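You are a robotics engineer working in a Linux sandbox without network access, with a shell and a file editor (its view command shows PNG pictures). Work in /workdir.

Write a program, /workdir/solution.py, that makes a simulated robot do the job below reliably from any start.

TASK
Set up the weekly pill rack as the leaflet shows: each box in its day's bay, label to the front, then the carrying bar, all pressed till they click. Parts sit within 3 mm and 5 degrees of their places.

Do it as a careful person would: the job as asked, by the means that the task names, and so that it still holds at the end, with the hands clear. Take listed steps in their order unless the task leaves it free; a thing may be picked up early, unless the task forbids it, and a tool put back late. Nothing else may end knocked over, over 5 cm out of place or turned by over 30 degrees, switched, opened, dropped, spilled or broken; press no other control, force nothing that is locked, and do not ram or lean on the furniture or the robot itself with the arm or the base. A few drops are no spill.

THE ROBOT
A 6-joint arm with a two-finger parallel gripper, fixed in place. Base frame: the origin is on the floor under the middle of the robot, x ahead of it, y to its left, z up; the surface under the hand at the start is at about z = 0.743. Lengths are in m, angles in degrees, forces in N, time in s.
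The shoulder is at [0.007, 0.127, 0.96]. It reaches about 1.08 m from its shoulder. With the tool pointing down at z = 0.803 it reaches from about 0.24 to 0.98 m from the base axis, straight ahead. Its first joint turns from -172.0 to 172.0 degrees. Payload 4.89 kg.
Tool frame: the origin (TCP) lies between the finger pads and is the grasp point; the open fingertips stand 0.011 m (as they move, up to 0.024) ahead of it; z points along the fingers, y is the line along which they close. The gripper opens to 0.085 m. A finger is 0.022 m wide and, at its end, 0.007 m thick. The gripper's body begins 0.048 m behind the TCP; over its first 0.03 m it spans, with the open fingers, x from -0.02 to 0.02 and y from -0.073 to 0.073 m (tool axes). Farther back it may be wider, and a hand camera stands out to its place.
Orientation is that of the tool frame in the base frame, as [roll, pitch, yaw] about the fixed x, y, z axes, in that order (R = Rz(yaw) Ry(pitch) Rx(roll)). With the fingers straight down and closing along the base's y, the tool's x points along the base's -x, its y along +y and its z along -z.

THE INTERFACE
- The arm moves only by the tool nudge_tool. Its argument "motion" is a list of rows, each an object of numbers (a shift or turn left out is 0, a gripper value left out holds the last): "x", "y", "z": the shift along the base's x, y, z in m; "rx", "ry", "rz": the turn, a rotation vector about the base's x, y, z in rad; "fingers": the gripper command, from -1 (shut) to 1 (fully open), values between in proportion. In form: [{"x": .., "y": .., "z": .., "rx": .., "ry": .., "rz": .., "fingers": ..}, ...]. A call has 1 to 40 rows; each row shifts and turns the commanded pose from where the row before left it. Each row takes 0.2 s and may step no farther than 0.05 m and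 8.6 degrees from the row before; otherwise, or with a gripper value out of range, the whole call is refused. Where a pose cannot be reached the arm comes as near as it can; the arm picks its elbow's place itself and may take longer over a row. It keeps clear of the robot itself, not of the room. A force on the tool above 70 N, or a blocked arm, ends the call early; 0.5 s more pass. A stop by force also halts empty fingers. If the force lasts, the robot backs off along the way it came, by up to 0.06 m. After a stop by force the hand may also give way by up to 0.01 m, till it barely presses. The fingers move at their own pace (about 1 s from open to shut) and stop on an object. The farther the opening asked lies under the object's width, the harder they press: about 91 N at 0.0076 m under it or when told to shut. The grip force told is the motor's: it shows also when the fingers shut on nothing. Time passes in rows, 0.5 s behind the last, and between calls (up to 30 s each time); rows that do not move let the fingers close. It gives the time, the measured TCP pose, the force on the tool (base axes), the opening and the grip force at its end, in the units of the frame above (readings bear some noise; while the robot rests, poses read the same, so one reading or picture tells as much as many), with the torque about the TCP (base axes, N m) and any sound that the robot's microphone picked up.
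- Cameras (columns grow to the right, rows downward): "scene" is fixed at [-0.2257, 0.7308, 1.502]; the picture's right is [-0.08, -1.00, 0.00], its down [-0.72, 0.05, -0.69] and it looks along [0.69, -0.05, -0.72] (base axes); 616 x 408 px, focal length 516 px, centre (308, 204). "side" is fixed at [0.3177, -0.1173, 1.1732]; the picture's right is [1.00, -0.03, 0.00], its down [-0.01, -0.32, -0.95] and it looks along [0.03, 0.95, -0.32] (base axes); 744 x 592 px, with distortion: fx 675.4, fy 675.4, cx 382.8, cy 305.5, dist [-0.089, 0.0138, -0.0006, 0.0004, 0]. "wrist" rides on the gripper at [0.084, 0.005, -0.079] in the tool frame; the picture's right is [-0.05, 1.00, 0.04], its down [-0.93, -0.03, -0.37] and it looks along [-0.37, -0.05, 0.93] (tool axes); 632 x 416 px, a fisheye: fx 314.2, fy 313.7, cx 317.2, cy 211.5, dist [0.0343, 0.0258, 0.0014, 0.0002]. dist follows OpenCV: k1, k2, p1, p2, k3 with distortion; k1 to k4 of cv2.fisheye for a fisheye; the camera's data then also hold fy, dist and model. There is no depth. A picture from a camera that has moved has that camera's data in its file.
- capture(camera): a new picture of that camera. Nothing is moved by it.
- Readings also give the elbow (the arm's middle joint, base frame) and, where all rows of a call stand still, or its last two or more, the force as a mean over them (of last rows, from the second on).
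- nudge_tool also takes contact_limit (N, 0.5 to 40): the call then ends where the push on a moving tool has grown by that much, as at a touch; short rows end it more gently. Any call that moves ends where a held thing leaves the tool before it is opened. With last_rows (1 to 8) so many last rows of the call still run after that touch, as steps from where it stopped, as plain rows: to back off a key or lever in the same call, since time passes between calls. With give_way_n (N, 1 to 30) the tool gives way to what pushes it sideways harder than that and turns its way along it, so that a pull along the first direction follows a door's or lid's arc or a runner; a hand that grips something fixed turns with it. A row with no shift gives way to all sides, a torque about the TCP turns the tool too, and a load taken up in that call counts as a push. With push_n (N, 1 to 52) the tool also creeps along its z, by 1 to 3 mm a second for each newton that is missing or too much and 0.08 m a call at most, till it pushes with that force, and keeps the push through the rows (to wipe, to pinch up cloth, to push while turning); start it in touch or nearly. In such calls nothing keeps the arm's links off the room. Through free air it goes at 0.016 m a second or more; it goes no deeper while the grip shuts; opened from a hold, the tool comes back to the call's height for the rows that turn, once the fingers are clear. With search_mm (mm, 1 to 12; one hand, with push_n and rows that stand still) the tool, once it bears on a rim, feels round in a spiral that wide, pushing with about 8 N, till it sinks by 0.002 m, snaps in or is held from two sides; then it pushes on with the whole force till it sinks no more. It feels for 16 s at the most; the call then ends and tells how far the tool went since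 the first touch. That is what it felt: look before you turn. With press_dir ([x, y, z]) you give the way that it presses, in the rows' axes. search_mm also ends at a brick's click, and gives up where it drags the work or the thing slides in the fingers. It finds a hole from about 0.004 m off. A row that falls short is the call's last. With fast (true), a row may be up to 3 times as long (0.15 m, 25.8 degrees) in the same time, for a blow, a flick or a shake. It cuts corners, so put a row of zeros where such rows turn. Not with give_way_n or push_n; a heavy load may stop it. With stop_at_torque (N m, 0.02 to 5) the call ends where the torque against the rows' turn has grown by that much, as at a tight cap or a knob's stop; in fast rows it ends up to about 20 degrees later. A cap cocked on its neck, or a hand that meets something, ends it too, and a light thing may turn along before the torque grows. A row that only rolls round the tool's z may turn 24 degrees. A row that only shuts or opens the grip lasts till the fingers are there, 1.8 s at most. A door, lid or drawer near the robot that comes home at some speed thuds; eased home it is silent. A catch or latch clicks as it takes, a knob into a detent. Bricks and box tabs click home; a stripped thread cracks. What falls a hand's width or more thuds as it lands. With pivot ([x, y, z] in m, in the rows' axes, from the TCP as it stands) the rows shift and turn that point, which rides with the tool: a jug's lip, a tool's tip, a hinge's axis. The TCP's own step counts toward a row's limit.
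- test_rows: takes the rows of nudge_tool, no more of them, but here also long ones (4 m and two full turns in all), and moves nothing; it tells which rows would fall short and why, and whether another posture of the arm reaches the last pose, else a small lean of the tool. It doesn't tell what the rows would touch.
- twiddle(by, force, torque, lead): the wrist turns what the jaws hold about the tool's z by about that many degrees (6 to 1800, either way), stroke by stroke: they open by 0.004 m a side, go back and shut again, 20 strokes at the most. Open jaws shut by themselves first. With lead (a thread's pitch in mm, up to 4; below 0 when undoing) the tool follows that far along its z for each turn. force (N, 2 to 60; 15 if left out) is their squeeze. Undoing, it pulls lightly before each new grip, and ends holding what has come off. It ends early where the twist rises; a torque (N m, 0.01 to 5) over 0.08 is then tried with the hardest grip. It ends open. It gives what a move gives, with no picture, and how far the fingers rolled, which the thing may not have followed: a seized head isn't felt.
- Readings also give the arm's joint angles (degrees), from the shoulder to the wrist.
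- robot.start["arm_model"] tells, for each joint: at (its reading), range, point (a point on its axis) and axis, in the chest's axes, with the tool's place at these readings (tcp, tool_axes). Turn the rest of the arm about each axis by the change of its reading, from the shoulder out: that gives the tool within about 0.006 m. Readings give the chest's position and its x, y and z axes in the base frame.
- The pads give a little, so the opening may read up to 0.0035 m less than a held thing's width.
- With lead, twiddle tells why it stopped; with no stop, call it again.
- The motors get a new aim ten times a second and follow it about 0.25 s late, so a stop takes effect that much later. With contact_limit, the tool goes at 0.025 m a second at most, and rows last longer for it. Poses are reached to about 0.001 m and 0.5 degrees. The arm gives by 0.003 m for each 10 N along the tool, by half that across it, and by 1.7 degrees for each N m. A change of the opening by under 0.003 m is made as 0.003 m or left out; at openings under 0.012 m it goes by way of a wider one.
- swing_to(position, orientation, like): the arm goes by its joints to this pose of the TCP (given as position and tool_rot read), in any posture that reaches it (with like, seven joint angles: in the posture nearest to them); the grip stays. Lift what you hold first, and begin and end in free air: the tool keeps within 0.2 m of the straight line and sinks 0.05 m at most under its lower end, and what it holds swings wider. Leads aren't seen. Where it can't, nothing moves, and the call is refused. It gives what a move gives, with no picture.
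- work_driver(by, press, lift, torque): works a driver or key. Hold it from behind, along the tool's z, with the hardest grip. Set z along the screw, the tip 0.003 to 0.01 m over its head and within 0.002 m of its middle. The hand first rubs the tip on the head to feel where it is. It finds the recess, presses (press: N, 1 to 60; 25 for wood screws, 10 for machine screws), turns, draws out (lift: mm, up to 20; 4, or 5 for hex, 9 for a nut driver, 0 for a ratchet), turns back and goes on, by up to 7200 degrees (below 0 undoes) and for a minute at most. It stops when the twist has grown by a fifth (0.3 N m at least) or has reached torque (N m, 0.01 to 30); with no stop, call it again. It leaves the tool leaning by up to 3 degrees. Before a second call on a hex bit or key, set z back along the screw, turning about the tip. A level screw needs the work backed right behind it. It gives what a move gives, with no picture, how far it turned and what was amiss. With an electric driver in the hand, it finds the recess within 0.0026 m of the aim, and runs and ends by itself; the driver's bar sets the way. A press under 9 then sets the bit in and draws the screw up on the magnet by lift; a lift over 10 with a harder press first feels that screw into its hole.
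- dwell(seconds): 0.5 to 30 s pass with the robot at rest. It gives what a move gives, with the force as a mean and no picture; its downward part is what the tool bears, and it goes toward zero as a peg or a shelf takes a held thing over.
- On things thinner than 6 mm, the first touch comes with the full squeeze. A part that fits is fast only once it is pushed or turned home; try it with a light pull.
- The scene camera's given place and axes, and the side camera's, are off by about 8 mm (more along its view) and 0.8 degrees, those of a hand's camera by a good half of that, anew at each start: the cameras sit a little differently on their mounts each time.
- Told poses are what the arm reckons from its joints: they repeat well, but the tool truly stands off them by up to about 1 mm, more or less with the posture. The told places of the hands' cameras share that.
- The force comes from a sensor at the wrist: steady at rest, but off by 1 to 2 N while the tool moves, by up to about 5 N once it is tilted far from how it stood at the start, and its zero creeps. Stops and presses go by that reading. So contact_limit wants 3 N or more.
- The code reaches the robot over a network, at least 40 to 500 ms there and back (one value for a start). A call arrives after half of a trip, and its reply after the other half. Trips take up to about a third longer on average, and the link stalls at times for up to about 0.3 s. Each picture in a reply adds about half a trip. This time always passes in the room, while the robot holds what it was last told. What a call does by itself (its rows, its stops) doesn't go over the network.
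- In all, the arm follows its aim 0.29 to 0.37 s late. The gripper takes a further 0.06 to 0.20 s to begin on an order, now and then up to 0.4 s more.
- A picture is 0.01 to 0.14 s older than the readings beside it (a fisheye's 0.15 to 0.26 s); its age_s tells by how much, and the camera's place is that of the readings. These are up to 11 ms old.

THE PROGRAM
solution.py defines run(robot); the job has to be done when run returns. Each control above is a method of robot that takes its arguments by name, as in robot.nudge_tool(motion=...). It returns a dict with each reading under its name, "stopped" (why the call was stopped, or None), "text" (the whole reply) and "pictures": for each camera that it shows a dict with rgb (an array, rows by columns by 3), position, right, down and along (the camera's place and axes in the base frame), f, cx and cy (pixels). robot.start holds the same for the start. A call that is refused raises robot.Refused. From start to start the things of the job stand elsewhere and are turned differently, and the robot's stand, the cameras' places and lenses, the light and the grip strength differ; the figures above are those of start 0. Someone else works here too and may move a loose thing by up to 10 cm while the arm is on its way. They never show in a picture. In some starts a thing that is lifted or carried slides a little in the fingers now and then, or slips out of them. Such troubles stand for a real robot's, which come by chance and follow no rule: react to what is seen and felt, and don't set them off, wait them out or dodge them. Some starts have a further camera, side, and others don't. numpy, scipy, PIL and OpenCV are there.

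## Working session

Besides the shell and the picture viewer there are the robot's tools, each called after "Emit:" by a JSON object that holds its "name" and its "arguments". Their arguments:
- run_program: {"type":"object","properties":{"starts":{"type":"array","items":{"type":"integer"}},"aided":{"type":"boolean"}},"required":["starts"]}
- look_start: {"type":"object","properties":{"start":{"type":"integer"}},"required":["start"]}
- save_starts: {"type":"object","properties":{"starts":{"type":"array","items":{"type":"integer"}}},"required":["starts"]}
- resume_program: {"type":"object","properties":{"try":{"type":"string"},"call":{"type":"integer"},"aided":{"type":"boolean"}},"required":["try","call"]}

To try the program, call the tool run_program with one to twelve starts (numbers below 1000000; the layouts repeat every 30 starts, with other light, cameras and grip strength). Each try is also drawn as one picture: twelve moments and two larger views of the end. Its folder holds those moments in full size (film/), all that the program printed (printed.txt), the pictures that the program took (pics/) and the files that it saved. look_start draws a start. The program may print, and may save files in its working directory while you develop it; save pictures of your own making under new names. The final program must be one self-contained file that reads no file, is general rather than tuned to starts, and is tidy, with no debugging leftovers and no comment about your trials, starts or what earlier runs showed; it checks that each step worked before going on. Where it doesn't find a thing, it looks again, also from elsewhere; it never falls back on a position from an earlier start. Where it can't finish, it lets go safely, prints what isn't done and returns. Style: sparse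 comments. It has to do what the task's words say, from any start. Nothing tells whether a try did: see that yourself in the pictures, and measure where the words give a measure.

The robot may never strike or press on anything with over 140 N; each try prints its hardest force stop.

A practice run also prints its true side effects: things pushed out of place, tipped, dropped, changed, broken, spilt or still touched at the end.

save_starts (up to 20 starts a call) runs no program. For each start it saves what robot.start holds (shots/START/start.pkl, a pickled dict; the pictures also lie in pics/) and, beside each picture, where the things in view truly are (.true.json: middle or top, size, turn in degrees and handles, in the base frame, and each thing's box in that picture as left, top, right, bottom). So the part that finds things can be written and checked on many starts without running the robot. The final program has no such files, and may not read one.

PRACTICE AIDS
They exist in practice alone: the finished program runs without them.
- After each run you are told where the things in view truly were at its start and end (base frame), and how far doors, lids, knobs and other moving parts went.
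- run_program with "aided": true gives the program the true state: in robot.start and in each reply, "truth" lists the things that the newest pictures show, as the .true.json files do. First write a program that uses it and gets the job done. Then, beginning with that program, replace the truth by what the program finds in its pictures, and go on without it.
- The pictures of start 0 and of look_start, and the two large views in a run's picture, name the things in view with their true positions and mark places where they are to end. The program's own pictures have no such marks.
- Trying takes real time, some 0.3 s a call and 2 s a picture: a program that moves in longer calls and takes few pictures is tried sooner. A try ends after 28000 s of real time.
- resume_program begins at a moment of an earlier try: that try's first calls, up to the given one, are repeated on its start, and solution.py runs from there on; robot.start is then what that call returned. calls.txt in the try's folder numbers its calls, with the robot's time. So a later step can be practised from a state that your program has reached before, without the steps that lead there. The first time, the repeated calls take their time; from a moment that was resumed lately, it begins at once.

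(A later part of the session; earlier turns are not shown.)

```bash
cd /workdir && cat src/10_geometry.py src/20_view.py src/30_rack.py
```

```text
"""Sets up the weekly pill rack: the seven boxes from Monday to Sunday, then the carrying bar."""
from collections import namedtuple
from contextlib import suppress
from copy import copy
from itertools import product

import cv2
import numpy as np
from scipy.ndimage import gaussian_filter1d
from scipy.optimize import least_squares
from scipy.spatial.transform import Rotation

MM = 1e-3
DEG = np.pi / 180
X, Y, Z = np.eye(3)
TABLE_Z = 0.743
DAYS = ('Monday', 'Tuesday', 'Wednesday', 'Thursday', 'Friday', 'Saturday', 'Sunday')
NAMES = [f'{day} box' for day in DAYS] + ['carrying bar']
BAR = 7
ATTEMPTS = 16
CARRY = 0.065  # height of a carried part over the board
SLIDE = 0.027  # how far a part can slide and still be held

# Colours of the parts: hue, its tolerance and the least saturation.
HUES = np.array([3, 28, 50, 116, -142, -81, -16, -150]) * DEG
HUE_WIDTHS = np.array([11, 13, 15, 30, 18, 25, 16, 22]) * DEG
SATURATIONS = (0.5, 0.54, 0.54, 0.25, 0.45, 0.25, 0.2, 0.17)

# Nominal sizes; one measured scale applies to all of them.
# Rack frame: on the board midway between the posts, x towards Sunday, y away from the day strip.
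PITCH = 35 * MM
FLOOR, RIM, SHOULDER, PIN_TOP = 7.5 * MM, 18.5 * MM, 41.8 * MM, 52.5 * MM
POST_X = 135.6 * MM
# Box frame: at its middle, z out of the lid, the label at the -y end.
BOX = np.array([13.8, 24.1, 15.5]) * MM
LABEL = np.array([-12.75, 12.75, -22.65, -9.8]) * MM
# Bar frame: under its middle, x along it.
BEAM = np.array([[-147.3, -8.45, 0], [147.3, 8.45, 10.6]]) * MM
HANDLE = np.array([[-41.7, -5.9, 32.9], [41.7, 5.9, 42.4]]) * MM
BAR_TOP = 43.7 * MM
UPRIGHT = np.array([[32.5, -6, 10], [40.5, 6, 34]]) * MM


# ---------------------------------------------------------------- geometry

def pose(p=(0, 0, 0), yaw=0.0):
    T = turn(Z * yaw)
    T[:3, 3] = p
    return T


def turn(rotvec):
    T = np.eye(4)
    T[:3, :3] = Rotation.from_rotvec(rotvec).as_matrix()
    return T


def nudged(T, d):
    """T shifted by d[:3] and turned about its own origin by d[3:], both in the outer axes."""
    d = np.asarray(d, float)
    out = np.broadcast_to(T, d.shape[:-1] + (4, 4)).copy()
    out[..., :3, 3] += d[..., :3]
    if d.shape[-1] > 3:
        out[..., :3, :3] = Rotation.from_rotvec(d[..., 3:]).as_matrix() @ out[..., :3, :3]
    return out


def rotate(T, v):
    return v @ np.swapaxes(T[..., :3, :3], -1, -2)


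def place(T, points):
    return rotate(T, np.asarray(points, float)) + (T[:3, 3] if T.ndim == 2 else T[:, None, :3, 3])


inv = np.linalg.inv
norm = np.linalg.norm


def unit(v):
    return v / norm(v)


def wrap(angle):
    return (angle + np.pi) % (2 * np.pi) - np.pi


def bearing(v):
    return np.arctan2(v[1], v[0])


def gap(A, B):
    """Shift and turn from A to B, in the outer axes."""
    return np.r_[B[:3, 3] - A[:3, 3], Rotation.from_matrix(B[:3, :3] @ A[:3, :3].T).as_rotvec()]


def levelled(T):
    """T turned so that its steepest axis stands plumb."""
    axis = np.abs(T[2, :3]).argmax()
    lean = np.cross(T[:3, axis] * np.sign(T[2, axis]), Z)
    return nudged(T, np.r_[0, 0, 0, lean / np.sinc(np.arcsin(norm(lean)) / np.pi)])


def hand(p, heading, lean=0.0):
    """Tool pose with the fingers down and the camera behind them; a lean points them ahead."""
    return pose(p, heading) @ turn(Y * (np.pi - lean))


def block(T, lo, hi):
    """An upright block in the frame T, as its own pose and half sizes."""
    lo, hi = np.asarray(lo, float), np.asarray(hi, float)
    return T @ pose((lo + hi) / 2), np.abs(hi - lo) / 2


def hidden(eye, points, blocks):
    out = np.zeros(len(points), bool)
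    for T, half in blocks:
        back = inv(T)
        start = place(back, eye)
        way = place(back, points) - start + 1e-12
        a, b = (-half - start) / way, (half - start) / way
        near, far = np.minimum(a, b).max(1), np.maximum(a, b).min(1)
        out |= (near < far) & (near < 1) & (far > 0)
    return out


def clearance(points, blocks):
    gaps = [norm(np.maximum(np.abs(place(inv(T), points)) - half, 0), axis=1).min() for T, half in blocks]
    return min(gaps, default=1.0)


def grid(*axes):
    return np.stack(np.meshgrid(*axes, indexing='ij'), -1).reshape(-1, len(axes))


# ---------------------------------------------------------------- pictures

class View:
    """A picture with its camera; mount corrects the told camera pose, in the camera's axes."""

    def __init__(self, picture, mount=np.zeros(6), tool=None, opening=0.0, balance=1.0):
        self.rgb = (picture['rgb'] * balance).astype(np.float32)
        u, _, vt = np.linalg.svd(np.array([picture[k] for k in ('right', 'down', 'along')], float).T)
        self.told = pose(picture['position'])
        self.told[:3, :3] = u @ vt
        self.focal = np.array([picture['f'], picture.get('fy', picture['f'])])
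        self.centre = np.array([picture['cx'], picture['cy']])
        self.dist = np.array(picture.get('dist', np.zeros(4)), float)
        self.fisheye = picture.get('model') == 'fisheye'
        self.size = np.array(self.rgb.shape[1::-1])
        self.tool = tool
        self.fingers = [] if tool is None else finger_blocks(tool, opening)
        self.remount(mount)

    def remount(self, mount):
        self.camera = self.told @ nudged(np.eye(4), mount)
        self.eye = self.camera[:3, 3]

    def within(self, T):
        """The same view, placed in the frame T."""
        view, back = copy(self), inv(T)
        view.told, view.fingers = back @ self.camera, [(back @ F, half) for F, half in self.fingers]
        view.remount(np.zeros(6))
        return view

    def project(self, points):
        q = (points - self.eye) @ self.camera[:3, :3]
        r = np.hypot(q[..., 0], q[..., 1]) + 1e-12
        k = self.dist
        if self.fisheye:
            t = np.arctan2(r, q[..., 2])
            s = t * t
            t = t * (1 + s * (k[0] + s * (k[1] + s * (k[2] + s * k[3]))))
        else:
            t = np.minimum(r / np.maximum(q[..., 2], 1e-6), 1.2)
            t = t * (1 + k[0] * t ** 2 + k[1] * t ** 4)
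        return q[..., :2] * (t / r)[..., None] * self.focal + self.centre

    def sees(self, points, blocks=()):
        uv = self.project(points)
        inside = ((uv > 6) & (uv < self.size - 7)).all(1)
        return inside & ~hidden(self.eye, points, [*blocks, *self.fingers])

    def sample(self, image, points):
        return pick(image, self.project(points))


def pick(image, uv):
    flat = uv.reshape(-1, 2).astype(np.float32)
    rows = np.pad(flat, ((0, -len(flat) % 1024), (0, 0))).reshape(-1, 1024, 2)
    values = cv2.remap(image, rows, None, cv2.INTER_LINEAR)
    return values.reshape(-1, *image.shape[2:])[:len(flat)].reshape(uv.shape[:-1] + image.shape[2:])


def finger_blocks(tool, opening):
    y = opening / 2
    shapes = (([-.013, y - .001, -.035], [.013, y + .014, .025]), ([-.022, y - .012, -.1], [.022, y + .04, -.017]))
    return [block(tool, np.multiply(lo, [1, s, 1]), np.multiply(hi, [1, s, 1])) for lo, hi in shapes for s in (-1, 1)]


def saturation(rgb):
    return 1 - (rgb.min(-1) + 4) / (rgb.max(-1) + 4)


def disc(size):
    return cv2.getStructuringElement(cv2.MORPH_ELLIPSE, (size, size))


def ground(T, half_x, half_y, step):
    """A regular grid of points in the xy plane of T."""
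    xs, ys = np.arange(-half_x, half_x, step), np.arange(-half_y, half_y, step)
    return place(T, grid(xs, ys, [0.0])).reshape(len(xs), len(ys), 3)


def patches(mask, points, step, areas):
    """Middle, direction, length, width and fill of each patch of a mask over a ground grid."""
    count, labels, stats, _ = cv2.connectedComponentsWithStats(mask.astype(np.uint8), connectivity=4)
    for i in range(1, count):
        area = stats[i, cv2.CC_STAT_AREA] * step ** 2
        if areas[0] < area < areas[1]:
            inside = points[labels == i]
            (x, y), (a, b), angle = cv2.minAreaRect(inside[:, :2].astype(np.float32))
            yaw = (angle + 90 * (b > a)) * DEG
            yield np.array([x, y, inside[0, 2]]), yaw, max(a, b), min(a, b), area / ((a + step) * (b + step))


# ---------------------------------------------------------------- edge models

# Per point: place, direction, the way out of its face, the normal of the face beyond, kind.
Edges = namedtuple('Edges', 'points along out beyond kind')
ANY, DARKER, OUTLINE = range(3)


def edge(a, b, out, kind, step, beyond=(0, 0, 0), trim=3 * MM):
    a, b = np.asarray(a, float), np.asarray(b, float)
    length = norm(b - a)
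    count = max(2, int((length - 2 * trim) / step) + 1)
    along = (b - a) / length
    return [(a + along * s, along, out, beyond, kind) for s in np.linspace(trim, length - trim, count)]


def frame_edges(x0, x1, y0, y1, z, kind, step, sign=1):
    return (edge([x0, y0, z], [x1, y0, z], -sign * Y, kind, step) + edge([x0, y1, z], [x1, y1, z], sign * Y, kind, step)
            + edge([x0, y0, z], [x0, y1, z], -sign * X, kind, step) + edge([x1, y0, z], [x1, y1, z], sign * X, kind, step))


def gather(rows):
    return Edges(*(np.array(column) for column in zip(*rows)))


def rack_edges(filled=()):
    rows = frame_edges(-124.9 * MM, 124.9 * MM, -29.7 * MM, 29.7 * MM, RIM, DARKER, 7 * MM)
    for day in range(7):
        x = (day - 3) * PITCH
        if day in filled:
            rows = [r for r in rows if abs(r[0][0] - x) > PITCH / 2]
            rows += frame_edges(*(LABEL + [x, x, 0, 0]), FLOOR + 2 * BOX[2], DARKER, 4 * MM)
        else:
            rows += frame_edges(x - 14.95 * MM, x + 14.95 * MM, -25.25 * MM, 25.25 * MM, RIM, DARKER, 7 * MM, -1)
    if filled:
        rows += edge([-.1217, -.0492, FLOOR], [.1217, -.0492, FLOOR], -Y, DARKER, 7 * MM)
        rows += [r for r in frame_edges(-.15, .15, -.0313, .0305, FLOOR, DARKER, 4 * MM) if abs(r[0][0]) > 0.13]
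    return gather(rows)


def rack_blocks(T, scale):
    shapes = [([-.151, -.031, 0], [.151, .031, FLOOR - .0004]), ([-.122, -.049, 0], [.122, -.031, FLOOR - .0004]),
              ([-.1245, -.0293, 0], [.1245, .0293, RIM - .0004])]
    for x in (-POST_X, POST_X):
        shapes += [([x - .008, -.008, 0], [x + .008, .008, SHOULDER]), ([x - .005, -.005, 0], [x + .005, .005, PIN_TOP])]
    return [block(T, np.multiply(lo, scale), np.multiply(hi, scale)) for lo, hi in shapes]


def block_edges(lo, hi, kind, step, top_kind):
    rows = []
    for axis, a, b in product(range(3), (0, 1), (0, 1)):
        i, j = (axis + 1) % 3, (axis + 2) % 3
        ends = np.array([lo, hi], float)
        ends[:, i], ends[:, j] = ends[a, i], ends[b, j]
        out, beyond = np.eye(3)[i] * (2 * a - 1), np.eye(3)[j] * (2 * b - 1)
        rows += edge(*ends, out, top_kind if (out + beyond)[2] > 0 else kind, step, beyond)
    return rows


def box_blocks(T, scale):
    return [(T, (BOX - np.array([0.2, 0.2, 0.7]) * MM) * scale)]


def bar_edges():
    rows = block_edges(*BEAM, OUTLINE, 4 * MM, ANY) + block_edges(*HANDLE, OUTLINE, 3 * MM, OUTLINE)
    for x, a in product((-POST_X, POST_X), np.arange(16) * np.pi / 8):
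        radial = np.array([np.cos(a), np.sin(a), 0])
        rows.append((np.array([x, 0, BEAM[1, 2]]) + 4.7 * MM * radial, np.cross(Z, radial), -radial, np.zeros(3), DARKER))
    return gather(rows)


def bar_blocks(T, scale):
    shapes = (BEAM, HANDLE, UPRIGHT, UPRIGHT - (UPRIGHT[:, 0].sum(), 0, 0))
    return [block(T, (lo + 0.2 * MM) * scale, (hi - 0.2 * MM) * scale) for lo, hi in shapes]


RACK_EDGES = rack_edges()
BAR_EDGES = bar_edges()
BOX_OUTLINE = block_edges(0.5 * MM * Z - BOX, BOX - 0.5 * MM * Z, OUTLINE, 3 * MM, OUTLINE)
LABEL_OUTLINE = frame_edges(*LABEL, BOX[2], DARKER, 1.5 * MM)
BLANK_EDGES = gather(BOX_OUTLINE)
LABEL_EDGES = gather(LABEL_OUTLINE)
BOX_EDGES = gather(BOX_OUTLINE + LABEL_OUTLINE)


# ---------------------------------------------------------------- fitting

Match = namedtuple('Match', 'view points pixels normals tried')
Fit = namedtuple('Fit', 'pose support count')


def match(view, edges, T, scale, blocks, reach):
    """Finds the picture's edge within reach (pixels) of each visible point of the model."""
    points = place(T, edges.points * scale)
    out, beyond = rotate(T, edges.out), rotate(T, edges.beyond)
    sight = view.eye - points
    outline = (sight * out).sum(1) * (sight * beyond).sum(1) <= 0
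    keep = view.sees(points, blocks) & (outline | (edges.kind == ANY))
    if not keep.any():
        return Match(view, np.zeros((0, 3)), np.zeros((0, 2)), np.zeros((0, 2)), 0)
    points, kind = points[keep], edges.kind[keep, None]
    uv = view.project(points)
    along = view.project(points + 1e-4 * rotate(T, edges.along[keep])) - uv
    along /= norm(along, axis=1, keepdims=True) + 1e-12
    normal = along[:, ::-1] * [-1, 1]
    normal *= np.sign(((view.project(points + 1e-4 * (out + beyond)[keep]) - uv) * normal).sum(1, keepdims=True))

    steps = np.arange(-reach - 2, reach + 2.01, 0.5)
    spots = uv[:, None, None] + steps[:, None, None] * normal[:, None, None] + np.arange(-2, 3)[:, None] * along[:, None, None]
    profile = pick(view.rgb, spots).mean(2)
    slope = 2 * gaussian_filter1d(profile, 1.4, axis=1, order=1)
    strength = norm(slope, axis=2)
    fitting = (kind != DARKER) | (slope.sum(2) < 0)
    peak = (strength >= np.roll(strength, 1, 1)) & (strength > np.roll(strength, -1, 1)) & (strength > 4)
    merit = (peak & fitting & (np.abs(steps) <= reach)) * strength * np.exp(-0.5 * (steps / reach) ** 2)
    found = merit.max(1) > 0
    best = merit.argmax(1)[found]
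    a, b, c = (strength[found, best + i] for i in (-1, 0, 1))
    offset = steps[best] + 0.25 * (a - c) / np.minimum(a - 2 * b + c, -1e-6)
    return Match(view, edges.points[keep][found], uv[found] + offset[:, None] * normal[found], normal[found], len(points))


def misfit(matches, T, scale):
    return np.concatenate([((m.view.project(place(T, m.points * scale)) - m.pixels) * m.normals).sum(1) for m in matches])


def solve(errors, start, spread):
    """Least squares that shrugs off stray errors (pixels), with a prior of that spread about zero."""
    def terms(u):
        e = errors(u * spread) / 0.5
        return np.r_[np.sign(e) * np.sqrt(np.log1p(e * e)), u]
    return least_squares(terms, start / spread, method='lm', max_nfev=200).x * spread


def rate(matches, T, scale):
    good = int((np.abs(misfit(matches, T, scale)) < 1.0).sum())
    return Fit(T, good / max(sum(m.tried for m in matches), 1), good)


def refine(views, edges, body, T, scale, spread, blocks=(), reaches=(5, 3, 2)):
    """Moves T, by about spread at most, till the model's edges lie on those of the pictures."""
    d = np.zeros(6)
    for reach in reaches:
        now = nudged(T, d)
        matches = [match(v, edges, now, scale, [*blocks, *body(now, scale)], reach) for v in views]
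        d = solve(lambda step: misfit(matches, nudged(T, step), scale), d, spread)
    return rate(matches, nudged(T, d), scale)


def support(views, edges, T, scale, blocks):
    return rate([match(v, edges, T, scale, blocks, 2) for v in views], T, scale)


def leeway(xy, z, tilt, yaw):
    """Spread of a pose in the base axes, from mm and degrees."""
    return np.maximum([xy * MM, xy * MM, z * MM, tilt * DEG, tilt * DEG, yaw * DEG], 1e-7)


def search(score, seeds, spread, count=3000, rounds=4):
    """Random search for the best pose, narrowing around the best ones so far."""
    rng = np.random.default_rng(0)
    best = np.array(seeds)
    for _ in range(rounds):
        tries = nudged(best[np.arange(count) % len(best)], rng.uniform(-1, 1, (count, 6)) * spread)
        tries = np.concatenate([best, tries])
        scores = np.concatenate([score(part) for part in np.array_split(tries, len(tries) // 500 + 1)])
        order = np.argsort(-scores)[:12]
        best, spread, count = tries[order], spread * 0.35, min(count, 500)
    return best[0], scores[order[0]]


# ---------------------------------------------------------------- finding the rack

def rack_guesses(views):
    """Poses of pale patches of the rack's size within reach, the likeliest first."""
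    step = 3 * MM
    points = ground(pose([0, 0, TABLE_Z + RIM]), 1.15, 1.15, step)
    found = []
    for view, tint in product(views, (0, 1.5)):
        rgb = view.sample(cv2.GaussianBlur(view.rgb, (0, 0), 0.8), points)
        pale = cv2.morphologyEx(rgb.min(2) - tint * np.ptp(rgb, axis=2), cv2.MORPH_CLOSE, np.ones((3, 3)))
        for level in range(20, 250, 6):
            for p, yaw, length, width, fill in patches(pale > level, points, step, (0.012, 0.036)):
                if 0.27 < length < 0.38 and 0.065 < width < 0.115 and fill > 0.55 and 0.35 < norm(p[:2]) < 0.98:
                    found.append((p, yaw))
    guesses = []
    while found:
        groups = [[f for f in found if norm(f[0] - p) < 0.04] for p, _ in found]
        group = max(groups, key=len)
        p, yaw = group[len(group) // 2]
        guesses.append(pose(p - RIM * Z, yaw + np.pi * (np.sin(bearing(p) - yaw) < 0)))
        found = [f for f in found if norm(f[0] - p) > 0.08]
    return guesses


def spot_rack(view, guess, spread):
    """Fit of the empty rack in one picture, searched for widely around the guess."""
    grey = cv2.GaussianBlur(view.rgb.min(2), (0, 0), 1.0)
    inner, outer = (RACK_EDGES.points + s * 2 * MM * RACK_EDGES.out for s in (-1, 1))

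    def contrast(poses):
        return np.clip(view.sample(grey, place(poses, inner)) - view.sample(grey, place(poses, outer)), -20, 20).mean(1)

    T, _ = search(contrast, [guess], spread, 5000)
    return refine([view], RACK_EDGES, rack_blocks, T, 1.0, leeway(3, 5, 0.7, 1), reaches=(3, 2, 2))


def rack_in(views):
    """Rough pose of the empty rack, with its day strip to the front, or None."""
    fits = [(spot_rack(view, guess @ pose(0.009 * Y), leeway(18, 25, 0, 3)), view)
            for guess, view in product(rack_guesses(views)[:5], views) if view.sees(guess[None, :3, 3]).all()]
    fit, view = max(fits, key=lambda pair: pair[0].count, default=(None, None))
    if fit is None or fit.count < 130:
        return None
    strip = grid(np.linspace(-0.11, 0.11, 40), [-0.041], [FLOOR])
    return max((fit.pose, fit.pose @ pose(yaw=np.pi)), key=lambda T: view.sample(view.rgb, place(T, strip)).mean())


def top_picture(view, T, half_x, half_y):
    return cv2.GaussianBlur(view.sample(view.rgb, ground(T, half_x, half_y, 2 * MM)), (0, 0), 1.0)


def find_again(view, portrait, region, radius):
    """The pose in the region at which the view looks most like an earlier top picture."""
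    found = []
    for yaw in np.arange(-90, 91, 2) * DEG:
        T = region @ pose(yaw=yaw)
        likeness = cv2.matchTemplate(top_picture(view, T, radius, radius), portrait, cv2.TM_CCOEFF_NORMED)
        corner = np.unravel_index(likeness.argmax(), likeness.shape)
        found.append((likeness.max(), T @ pose([*((2 * np.array(corner) + portrait.shape[:2]) * MM - radius), 0])))
    return max(found, key=lambda pair: pair[0])[1]


def calibrate(views, seen):
    """Rack pose, scale and camera mount that agree with all views; seen is the rack's pose in each."""
    matches = [match(v, RACK_EDGES, T, 1.0, rack_blocks(T, 1.0), 2) for v, T in zip(views, seen)]
    start = pose(seen[-1][:3, 3], bearing(seen[-1][:3, 0]))
    spread = np.r_[leeway(30, 30, 0, 3), np.array([5, 5, 9]) * MM, [0.6 * DEG] * 3, 0.05]

    def errors(x):
        for v in views:
            v.remount(x[6:12])
        return misfit(matches, nudged(start, x[:6]), 1 + x[12])

    x = least_squares(lambda u: np.r_[errors(u * spread), u], np.zeros(13)).x * spread
    for _ in range(2):
        x = solve(errors, x, spread)
        errors(x)
        T, scale = nudged(start, x[:6]), 1 + x[12]
        matches = [match(v, RACK_EDGES, T, scale, rack_blocks(T, scale), 2) for v in views]
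    return rate(matches, T, scale), scale, x[6:12]
```

```bash
cd /workdir && cat src/40_boxes.py src/45_loose.py src/60_arm.py src/65_grips.py
```

```text
# ---------------------------------------------------------------- finding the boxes

LABEL_MIDDLE = np.array([0, LABEL[2:].mean(), BOX[2]])
LABEL_SPOTS = LABEL_MIDDLE + grid(np.linspace(-11, 11, 8), np.linspace(-5, 5, 4), [0]) * MM
LID_SPOTS = BOX[2] * Z + grid(np.linspace(-11.5, 11.5, 5), np.linspace(-7.5, 21.5, 6), [0]) * MM
AROUND_LID = np.array([p + 2.5 * MM * out for p, _, out, _, _ in
                       frame_edges(-BOX[0], BOX[0], -BOX[1], BOX[1], BOX[2], ANY, 5 * MM)])


def hue(rgb):
    r, g, b = np.moveaxis(rgb, -1, 0)
    return np.arctan2(np.sqrt(3) * (g - b), 2 * r - g - b)


def lid_colour(view, T, scale):
    return np.median(view.sample(view.rgb, place(T, LID_SPOTS * scale)), 0)


def labels(view, region, half_x, half_y):
    """Places in the plane of the region that show dark print on a pale ground."""
    points = ground(region, half_x, half_y, MM)
    rgb = view.sample(view.rgb, points)
    paper = cv2.morphologyEx(rgb, cv2.MORPH_CLOSE, disc(9))
    ink = (1 - (rgb.mean(2) + 20) / (paper.mean(2) + 20)) * (np.ptp(rgb, axis=2) < 0.3 * paper.min(2)) * (paper.min(2) > 70)
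    ink = cv2.GaussianBlur(ink, (0, 0), 4.5)
    coloured = cv2.dilate(cv2.erode(saturation(cv2.blur(rgb, (3, 3))), np.ones((11, 11))), np.ones((37, 37))) > 0.1
    return points[coloured & (ink > 0.025) & (ink == cv2.dilate(ink, np.ones((11, 11))))]


def upright_boxes(view, region, half_x, half_y, scale, blocks):
    """Fits of the boxes that stand on the region, found by their labels."""
    angle, sat = hue(view.rgb), saturation(view.rgb)
    tint = np.minimum(sat / 0.1, 2)
    looks = np.dstack([tint * np.cos(angle), tint * np.sin(angle), 1.2 * sat, 0.7 * np.log(view.rgb.max(2) + 10)]).astype(np.float32)

    def likeness(poses):
        poses = poses @ pose(-LABEL_MIDDLE * scale)
        lid, label, around = (view.sample(looks, place(poses, s * scale)) for s in (LID_SPOTS, LABEL_SPOTS, AROUND_LID))
        unlike = [np.minimum(norm(c - lid.mean(1, keepdims=True), axis=2), 1).mean(1) for c in (lid, label, around)]
        return unlike[1] + unlike[2] - 2 * unlike[0] + np.minimum(2 * lid[..., 2].mean(1), 0.5) - label[..., 2].mean(1)

    fits = []
    for p in labels(view, region @ pose(2 * BOX[2] * scale * Z), half_x, half_y):
        T, score = search(likeness, [pose(p)], leeway(6, 0, 0, 180), 2500, 3)
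        T = T @ pose(-LABEL_MIDDLE * scale)
        if score > 1.3 and saturation(lid_colour(view, T, scale)) > 0.1:
            fit = refine([view], BOX_EDGES, box_blocks, T, scale, leeway(3, 0.3, 0, 5), blocks, (3, 2, 2))
            label = support([view], LABEL_EDGES, fit.pose, scale, blocks)
            if fit.support > 0.6 and fit.count > 55 and label.count > 11:
                fits.append(fit)
    fits.sort(key=lambda fit: -fit.count)
    return [f for i, f in enumerate(fits) if all(norm(gap(f.pose, g.pose)[:3]) > 0.02 for g in fits[:i])]


def lettering(view, T, scale, half_x, half_y):
    """The print around the origin of T, at two pixels to the nominal millimetre."""
    spots = grid(np.arange(-half_x, half_x, 0.5), np.arange(-half_y, half_y, 0.5), [0]) * MM * scale
    grey = view.sample(view.rgb.max(2), place(T, spots)).reshape(int(4 * half_x), -1)
    return cv2.GaussianBlur(grey, (0, 0), 1.0) - cv2.GaussianBlur(grey, (0, 0), 5.0)


# ---------------------------------------------------------------- finding things by their colour

def colour_mask(view, angle, width, least):
    """How far each pixel has that hue, with at least that saturation."""
    rgb = cv2.GaussianBlur(view.rgb, (0, 0), 0.8)
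    near = np.clip(2.5 - 2 * np.abs(wrap(hue(rgb) - angle)) / width, 0, 1)
    return (near * np.clip(5 * saturation(rgb) / least - 4.5, 0, 1) * (rgb.max(2) > 18)).astype(np.float32)


def blobs(view, mask, region, radius):
    """Merits and places of the patches of a box's size in a mask."""
    points = ground(region, radius, radius, 2 * MM)
    flat = view.sample(mask, points)
    merit = cv2.GaussianBlur(flat, (0, 0), 5) - cv2.GaussianBlur(flat, (0, 0), 16)
    peaks = (merit > 0.2) & (merit == cv2.dilate(merit, np.ones((21, 21))))
    return list(zip(merit[peaks], points[peaks]))


def outline_score(views, masks, edges, scale, blur=1.5):
    """A score of poses: the model should fill its mask and no more."""
    masks = [cv2.GaussianBlur(m, (0, 0), blur) for m in masks]
    points, out, beyond = (a[edges.kind != DARKER][::3] for a in (edges.points, edges.out, edges.beyond))
    inner, outer = (points * scale + s * blur * MM * (out + beyond) for s in (-1, 1))

    def score(poses):
        total = 0
        for view, mask in zip(views, masks):
            spots = place(poses, inner)
            sight = view.eye - spots
            outline = (sight * rotate(poses, out)).sum(2) * (sight * rotate(poses, beyond)).sum(2) < 0
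            contrast = view.sample(mask, spots) - view.sample(mask, place(poses, outer))
            total = total + (contrast * outline).sum(1) / (outline.sum(1) + 1e-9)
        return total / len(views)
    return score


def label_evidence(views, T, scale, blocks):
    """Positive where print shows at the label's place, negative where that place is plain."""
    spots = place(T, scale * (LABEL_MIDDLE + grid(np.linspace(-8, 8, 17), np.linspace(-4.5, 4.5, 10), [0]) * MM))
    total = 0
    for view in views:
        label = np.log(view.sample(cv2.GaussianBlur(view.rgb, (0, 0), 0.7), spots) + 15)
        grey = label.mean(1).reshape(17, 10)
        ink = min(grey.std(0).mean(), grey.std(1).mean())
        tint = np.ptp(np.median(label, 0) - np.log(lid_colour(view, T, scale) + 15))
        facing = unit(view.eye - spots[0]) @ T[:3, 2]
        total += view.sees(spots, blocks).mean() ** 3 * max(facing - 0.15, 0) * (min(ink / 0.045, tint / 0.15, 2) - 1)
    return total


def distinct(poses, count):
    """The first few poses in which a box would not look alike."""
    for _ in range(count):
        yield poses[0]
        poses = poses[np.abs((poses * poses[0])[:, :3, :3].sum(1)).min(1) < np.cos(25 * DEG)]


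def spot_box(views, masks, near, scale, blocks):
    """Fit of the outline of a box that lies anyhow near a pose."""
    points = near[:3, 3] + grid(*[np.arange(-40, 41, 4) * MM] * 3)
    whole = [cv2.morphologyEx(m, cv2.MORPH_CLOSE, disc(35)) for m in masks]
    votes = np.prod([v.sample(cv2.GaussianBlur(m, (0, 0), 14), points) for v, m in zip(views, whole)], 0)
    middle = points[(votes >= 0.6 * votes.max()) & (norm(points - points[votes.argmax()], axis=1) < 0.03)].mean(0)
    rough, score = (outline_score(views, whole, BLANK_EDGES, scale, blur) for blur in (3, 1.5))
    flat = [pose(middle, yaw * DEG) @ turn(rest * DEG) for rest in (0 * X, 90 * X, 90 * Y) for yaw in range(0, 180, 10)]
    tilted = nudged(pose(middle), np.c_[np.zeros((1500, 3)), Rotation.random(1500, 0).as_rotvec()])
    fits = []
    for seeds, count, tilt in ((np.array(flat), 4, 0), (tilted, 10, 15)):
        for T in distinct(seeds[np.argsort(-rough(seeds))], count):
            T, _ = search(rough, [T], leeway(6, 6, tilt, 15), 300, 2)
            T, _ = search(score, [T], leeway(2.5, 2.5, tilt / 2, 8), 200, 2)
            fits.append(refine(views, BLANK_EDGES, box_blocks, T, scale, leeway(3, 3, tilt / 2, 8), blocks, (4, 3, 2, 2)))

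    def merit(fit):
        return fit.support + score(fit.pose[None])[0]

    best = max(fits, key=merit)
    shifts = grid(*[np.arange(-12, 13, 6) * MM] * 3) if best.support < 0.7 else ()
    return max([best, *(refine(views, BLANK_EDGES, box_blocks, nudged(best.pose, d), scale, leeway(3, 3, 5, 8), blocks)
                        for d in shifts)], key=merit)


def labelled(views, outline, scale, blocks):
    """Fit of a box with its label, of the eight ways in which it can lie within its outline."""
    rolled = refine(views, BLANK_EDGES, box_blocks, outline.pose @ turn(Y * np.pi / 2), scale, leeway(3, 3, 5, 5), blocks, (3, 2, 2))
    ways = [fit._replace(pose=fit.pose @ turn(np.pi * axis)) for fit in (outline, rolled) for axis in (0 * X, X, Y, Z)]
    T = max(ways, key=lambda fit: fit.support + label_evidence(views, fit.pose, scale, blocks)).pose
    free, flat = (refine(views, BOX_EDGES, box_blocks, start, scale, leeway(3, 3, tilt, 5), blocks, (3, 2, 2))
                  for start, tilt in ((T, 5), (levelled(T), 0)))
    return flat if flat.support > free.support - 0.06 else free


def streaks(view, mask, region):
    """Poses of the patches of the bar's size in a mask."""
    points = ground(region, 0.5, 0.4, 2 * MM)
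    return [pose(p, yaw) for p, yaw, length, width, _ in patches(view.sample(mask, points) > 0.5, points, 2 * MM, (0.0025, 0.02))
            if length > 0.2 and width < 0.13]


def spot_bar(views, masks, near, scale, blocks):
    """Fit of the bar, standing, lying or leaning along the x axis of a pose."""
    shaded = [np.maximum(m, v.rgb.max(2) < 0.6 * np.average(v.rgb.max(2), weights=m + 1e-9)) for v, m in zip(views, masks)]
    score = outline_score([v.within(near) for v in views], shaded, BAR_EDGES, scale)
    slides = np.array([pose(x * MM * X) for x in range(-20, 21)])
    fits = []
    for roll, tilt in product((0, 94, -94), (0, 1)):
        spread = np.array([0.025, 0.025, 0.035, tilt * 45 * DEG, tilt * 12 * DEG, 6 * DEG])
        T, _ = search(score, [turn(roll * DEG * X)], spread, 4000 + 4000 * tilt, 5)
        for _ in range(2):
            T = T @ slides[score(T @ slides).argmax()]
            fits.append(refine(views, BAR_EDGES, bar_blocks, near @ T, scale, leeway(3, 3, 3 * tilt, 1), blocks))
            T = inv(near) @ fits[-1].pose
    return max(fits, key=lambda fit: fit.support + score(inv(near) @ fit.pose[None])[0])


# ---------------------------------------------------------------- the arm

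GIVE = 0.45 * MM  # per newton of push


class Setback(Exception):
    """A step did not work out."""


def fingertip(opening):
    """How far the fingertips stand ahead of the TCP."""
    return np.sqrt(0.057 ** 2 - (opening / 2 - 0.00625) ** 2) - 0.033


def posture(T):
    """For a tool pose: how much reach the arm has to spare, and the roll of its last joint."""
    wrist = place(T, -0.242 * Z) - [0.06, 0, 0.96]
    angle = bearing(wrist) - np.arcsin(0.134 / max(norm(wrist[:2]), 0.134))
    side = np.array([-np.sin(angle), np.cos(angle), 0])
    link = unit(np.cross(T[:3, 2], side))
    return 0.81 - norm(wrist - 0.1 * link - 0.134 * side), bearing(-link @ T[:3, :3])


def reachable(T):
    spare, roll = posture(T)
    return spare > 0 and abs(roll) < 135 * DEG


def tipped(T, angle, direction):
    """T tipped about its origin, so that the fingers point towards that direction."""
    return nudged(T, np.r_[0, 0, 0, angle * unit(np.cross(direction, Z))])


def way_up(T):
    """The steepest way out along the finger pads."""
    return unit(Z - T[2, 1] * T[:3, 1])


def steps(d, step):
    return int(np.clip(np.ceil(max(norm(d[:3]) / step, norm(d[3:]) / 0.14)), 1, 36))


def row(d):
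    return dict(zip(('x', 'y', 'z', 'rx', 'ry', 'rz'), map(float, d)))


class Arm:
    def __init__(self, robot):
        self.robot = robot
        self.mount, self.balance = np.zeros(6), 1.0
        self.area = None
        self.holding = False
        self.clicks = 0
        self.read(robot.start)
        self.camera = inv(self.tool) @ View(robot.start['pictures']['wrist']).told

    def read(self, reply):
        self.tool = pose(reply['position'])
        self.tool[:3, :3] = Rotation.from_euler('xyz', reply['tool_rot'], degrees=True).as_matrix()
        self.opening, self.squeeze, self.force = reply['gripper_width'], reply['grasp_force'], np.array(reply['force'])
        self.clicks += any(word in str(reply.get('heard')) for word in ('snap', 'click'))

    def nudge(self, rows, **options):
        """Runs the rows and tells whether they ran to their end."""
        reply = self.robot.nudge_tool(motion=rows, **options)
        self.read(reply)
        if self.holding and self.squeeze < 3:
            self.holding = False
            raise Setback('it slipped out of the fingers')
        return not reply['stopped']

    def shift(self, d, step=0.015, **options):
        count = steps(d, step)
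        return self.nudge([row(d / count)] * count + [{}] * 2, **options)

    def sweep(self, T, step):
        """Moves straight to T, but draws in where that would overstretch the arm."""
        d = gap(self.tool, T)
        way = [self.tool]
        for point in nudged(self.tool, np.linspace(0, 1, steps(d, step) + 1)[1:, None] * d):
            way.append(nudged(point, unit(point[:3, 3] * [1, 1, 0]) * min(posture(point)[0] + 0.003, 0)))
        return self.nudge([row(gap(a, b)) for a, b in zip(way, way[1:])] + [{}] * 3)

    def move(self, T, step=0.035):
        """Moves through free air; wide turns pass with the camera on the robot's side."""
        middle = (self.tool[:3, 3] + T[:3, 3]) / 2
        wide = abs(posture(T)[1] - posture(self.tool)[1]) > 120 * DEG
        for goal in [hand(middle, bearing(middle))] * int(wide) + [T]:
            if not self.sweep(goal, step):
                raise Setback('the arm was stopped on its way')
        if norm(gap(self.tool, T)[:3]) > 0.01 or norm(gap(self.tool, T)[3:]) > 3 * DEG:
            raise Setback('the arm cannot reach that far')

    def settle(self, T):
        for gain in (1, 0.7, 0.7, 0.7):
            d = gap(self.tool, T)
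            if norm(d[:2]) < 0.45 * MM and abs(d[2]) < MM and abs(d[5]) < 0.25 * DEG:
                break
            self.shift(gain * d)

    def feel(self, T, step=0.004):
        """Moves slowly and tells whether something was touched on the way."""
        return not self.shift(gap(self.tool, T), step, contact_limit=4)

    def push(self, force):
        """Pushes down with that force, easing any sideways load."""
        if force <= 52:
            self.nudge([row(self.force * [1, 1, 0] * 0.15 * MM)] + [{}] * 6, push_n=force)
        else:
            self.nudge([row((52 - force) * GIVE * Z)] + [{}] * 6)

    def unload(self):
        """Takes the spring out of the arm after a push."""
        for _ in range(3):
            if self.force[2] > 6:
                self.shift(Z * (self.force[2] - 2) * GIVE, 0.005)

    def rise(self, height):
        for _ in range(3):
            if self.tool[2, 3] < height - 3 * MM:
                self.sweep(nudged(self.tool, Z * (height - self.tool[2, 3])), 0.015)

    def open(self, width):
        self.holding = False
        self.nudge([{'fingers': float(np.clip(width / 0.0425 - 1, -1, 1))}, {}])

    def grasp(self, width):
        self.open(width - 4.5 * MM)
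        if self.squeeze < 8 or abs(self.opening - width) > 4 * MM:
            self.open(max(self.opening, width) + 0.008)
            raise Setback('the fingers did not get hold of it')
        self.holding = True

    def look(self):
        picture = self.robot.capture(camera='wrist')['pictures']['wrist']
        return View(picture, self.mount, self.tool, self.opening, self.balance)

    def look_at(self, target, heading, distance, lean=0.0):
        for more in np.arange(0, 41, 4) * DEG:
            T = tipped(hand(np.zeros(3), heading, lean), more, target)
            T = nudged(T, target - place(T @ self.camera, np.array([0, -0.17, 0.985]) * distance))
            T[2, 3] = max(T[2, 3], target[2] + 0.085)
            if posture(T)[0] > 0.005 and not self.trespass(place(T, self.hull(0.085, 0))):
                break
        while posture(T)[0] < 0.005 or self.trespass(place(T, self.hull(0.085, 0))):
            T[:2, 3] *= 0.99
        self.move(T)
        return self.look()

    def trespass(self, points):
        """How far the points reach beyond the work area, to where the leaflet leans."""
        return 0 if self.area is None else max((place(inv(self.area), points) @ [0, 1, -0.3]).max() - 0.18, 0)

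    def hull(self, width, slack):
        """Points on the opened fingers, the gripper, the camera and the wrist, in the tool frame."""
        y, across = (width + slack) / 2, np.linspace(-.011, .011, 5)
        side = np.r_[grid(across, [y - slack / 3, y + .007], np.linspace(-.015, fingertip(width), 8)),
                     grid(0.7 * across, [y + .0135], np.linspace(-.015, fingertip(width) - .004, 7)),
                     grid(np.linspace(-.02, .02, 5), [y, y + .011, y + .022], [-.028]),
                     grid(np.linspace(-.02, .02, 5), np.linspace(0, y / 2 + .052, 8), [-.048]),
                     grid([-.065, -.04], [0, .04], [-.078, -.12]), grid([-.05, .05], [.05], [-.2, -.31])]
        return np.r_[side, side * [1, -1, 1], self.camera[:3, 3] + grid([-.03, 0, .03], [-.03, 0, .03], [-.03, .01])]


# ---------------------------------------------------------------- grips

# aside: how the tool is turned to set the part down for a new grip; None if it goes straight to its seat.
Grip = namedtuple('Grip', 'tool width slack aside')


def model(part):
    return (BAR_EDGES, bar_blocks) if part == BAR else (BOX_EDGES, box_blocks)


def foot(blocks):
    """The lowest corner of the blocks."""
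    return min((place(T, -np.sign(T[2, :3]) * half) for T, half in blocks), key=lambda p: p[2])


def pinches(part, T, scale):
    """Tool poses that take the part by two faces, each with its width and its cost."""
    if part == BAR:
        T, kinds = T @ pose(HANDLE.mean(0) * scale), [(1, 12.8, (20, 12, 6, 3)), (2, 10.8, (1,))]
    else:
        kinds = [(axis, width, (-0.5, 2, -4, -8, -12)) for axis, width in enumerate((28.5, 49.3, 31.2))]
    for (axis, width, depths), sign, lean in product(kinds, (1, -1), range(-50, 41, 5)):
        y, width = sign * T[:3, axis], width * MM * scale
        for depth in depths if abs(y[2]) < 0.72 else ():
            G, x = pose(T[:3, 3]), unit(np.cross(Z, y))
            G[:3, :3] = np.c_[x, y, np.cross(x, y)]
            G = G @ turn(-lean * DEG * Y) @ pose((depth * MM - fingertip(width)) * Z)
            if part == BAR or np.abs(G[:3, 2] @ T[:3, :3]).dot(BOX) + depth * MM > 7 * MM:
                yield G, width, 0.005 * abs(lean) + 0.03 * abs(depth - depths[0])


def restings(part, tool, held, rack):
    """Turns of the tool in which the held part can be set down, with the cost of how it comes to lie."""
    ahead = bearing(rack[:3, 1])
    headings, leans = ((ahead - np.pi / 2, ahead + np.pi / 2), range(-65, 1, 5)) if part == BAR else ((ahead,), range(-50, 21, 5))
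    for heading, lean in product(headings, leans):
        T = tipped(hand(np.zeros(3), heading), lean * DEG, rack[:3, 1])
        if part == BAR:
            T = T @ turn(Y * np.arctan(held[2, 0] / held[0, 0]))
        up = (T @ held)[2, :3]
        face = np.abs(up).argmax()
        tilt = np.arccos(min(abs(up[face]), 1))
        if tilt < 27 * DEG:
            yield T, (2, 2.2, 2 - 2 * np.sign(up[2]))[face] + 2 * tilt + 0.003 * abs(lean) + 0.01 * norm(gap(tool, T)[3:])
```

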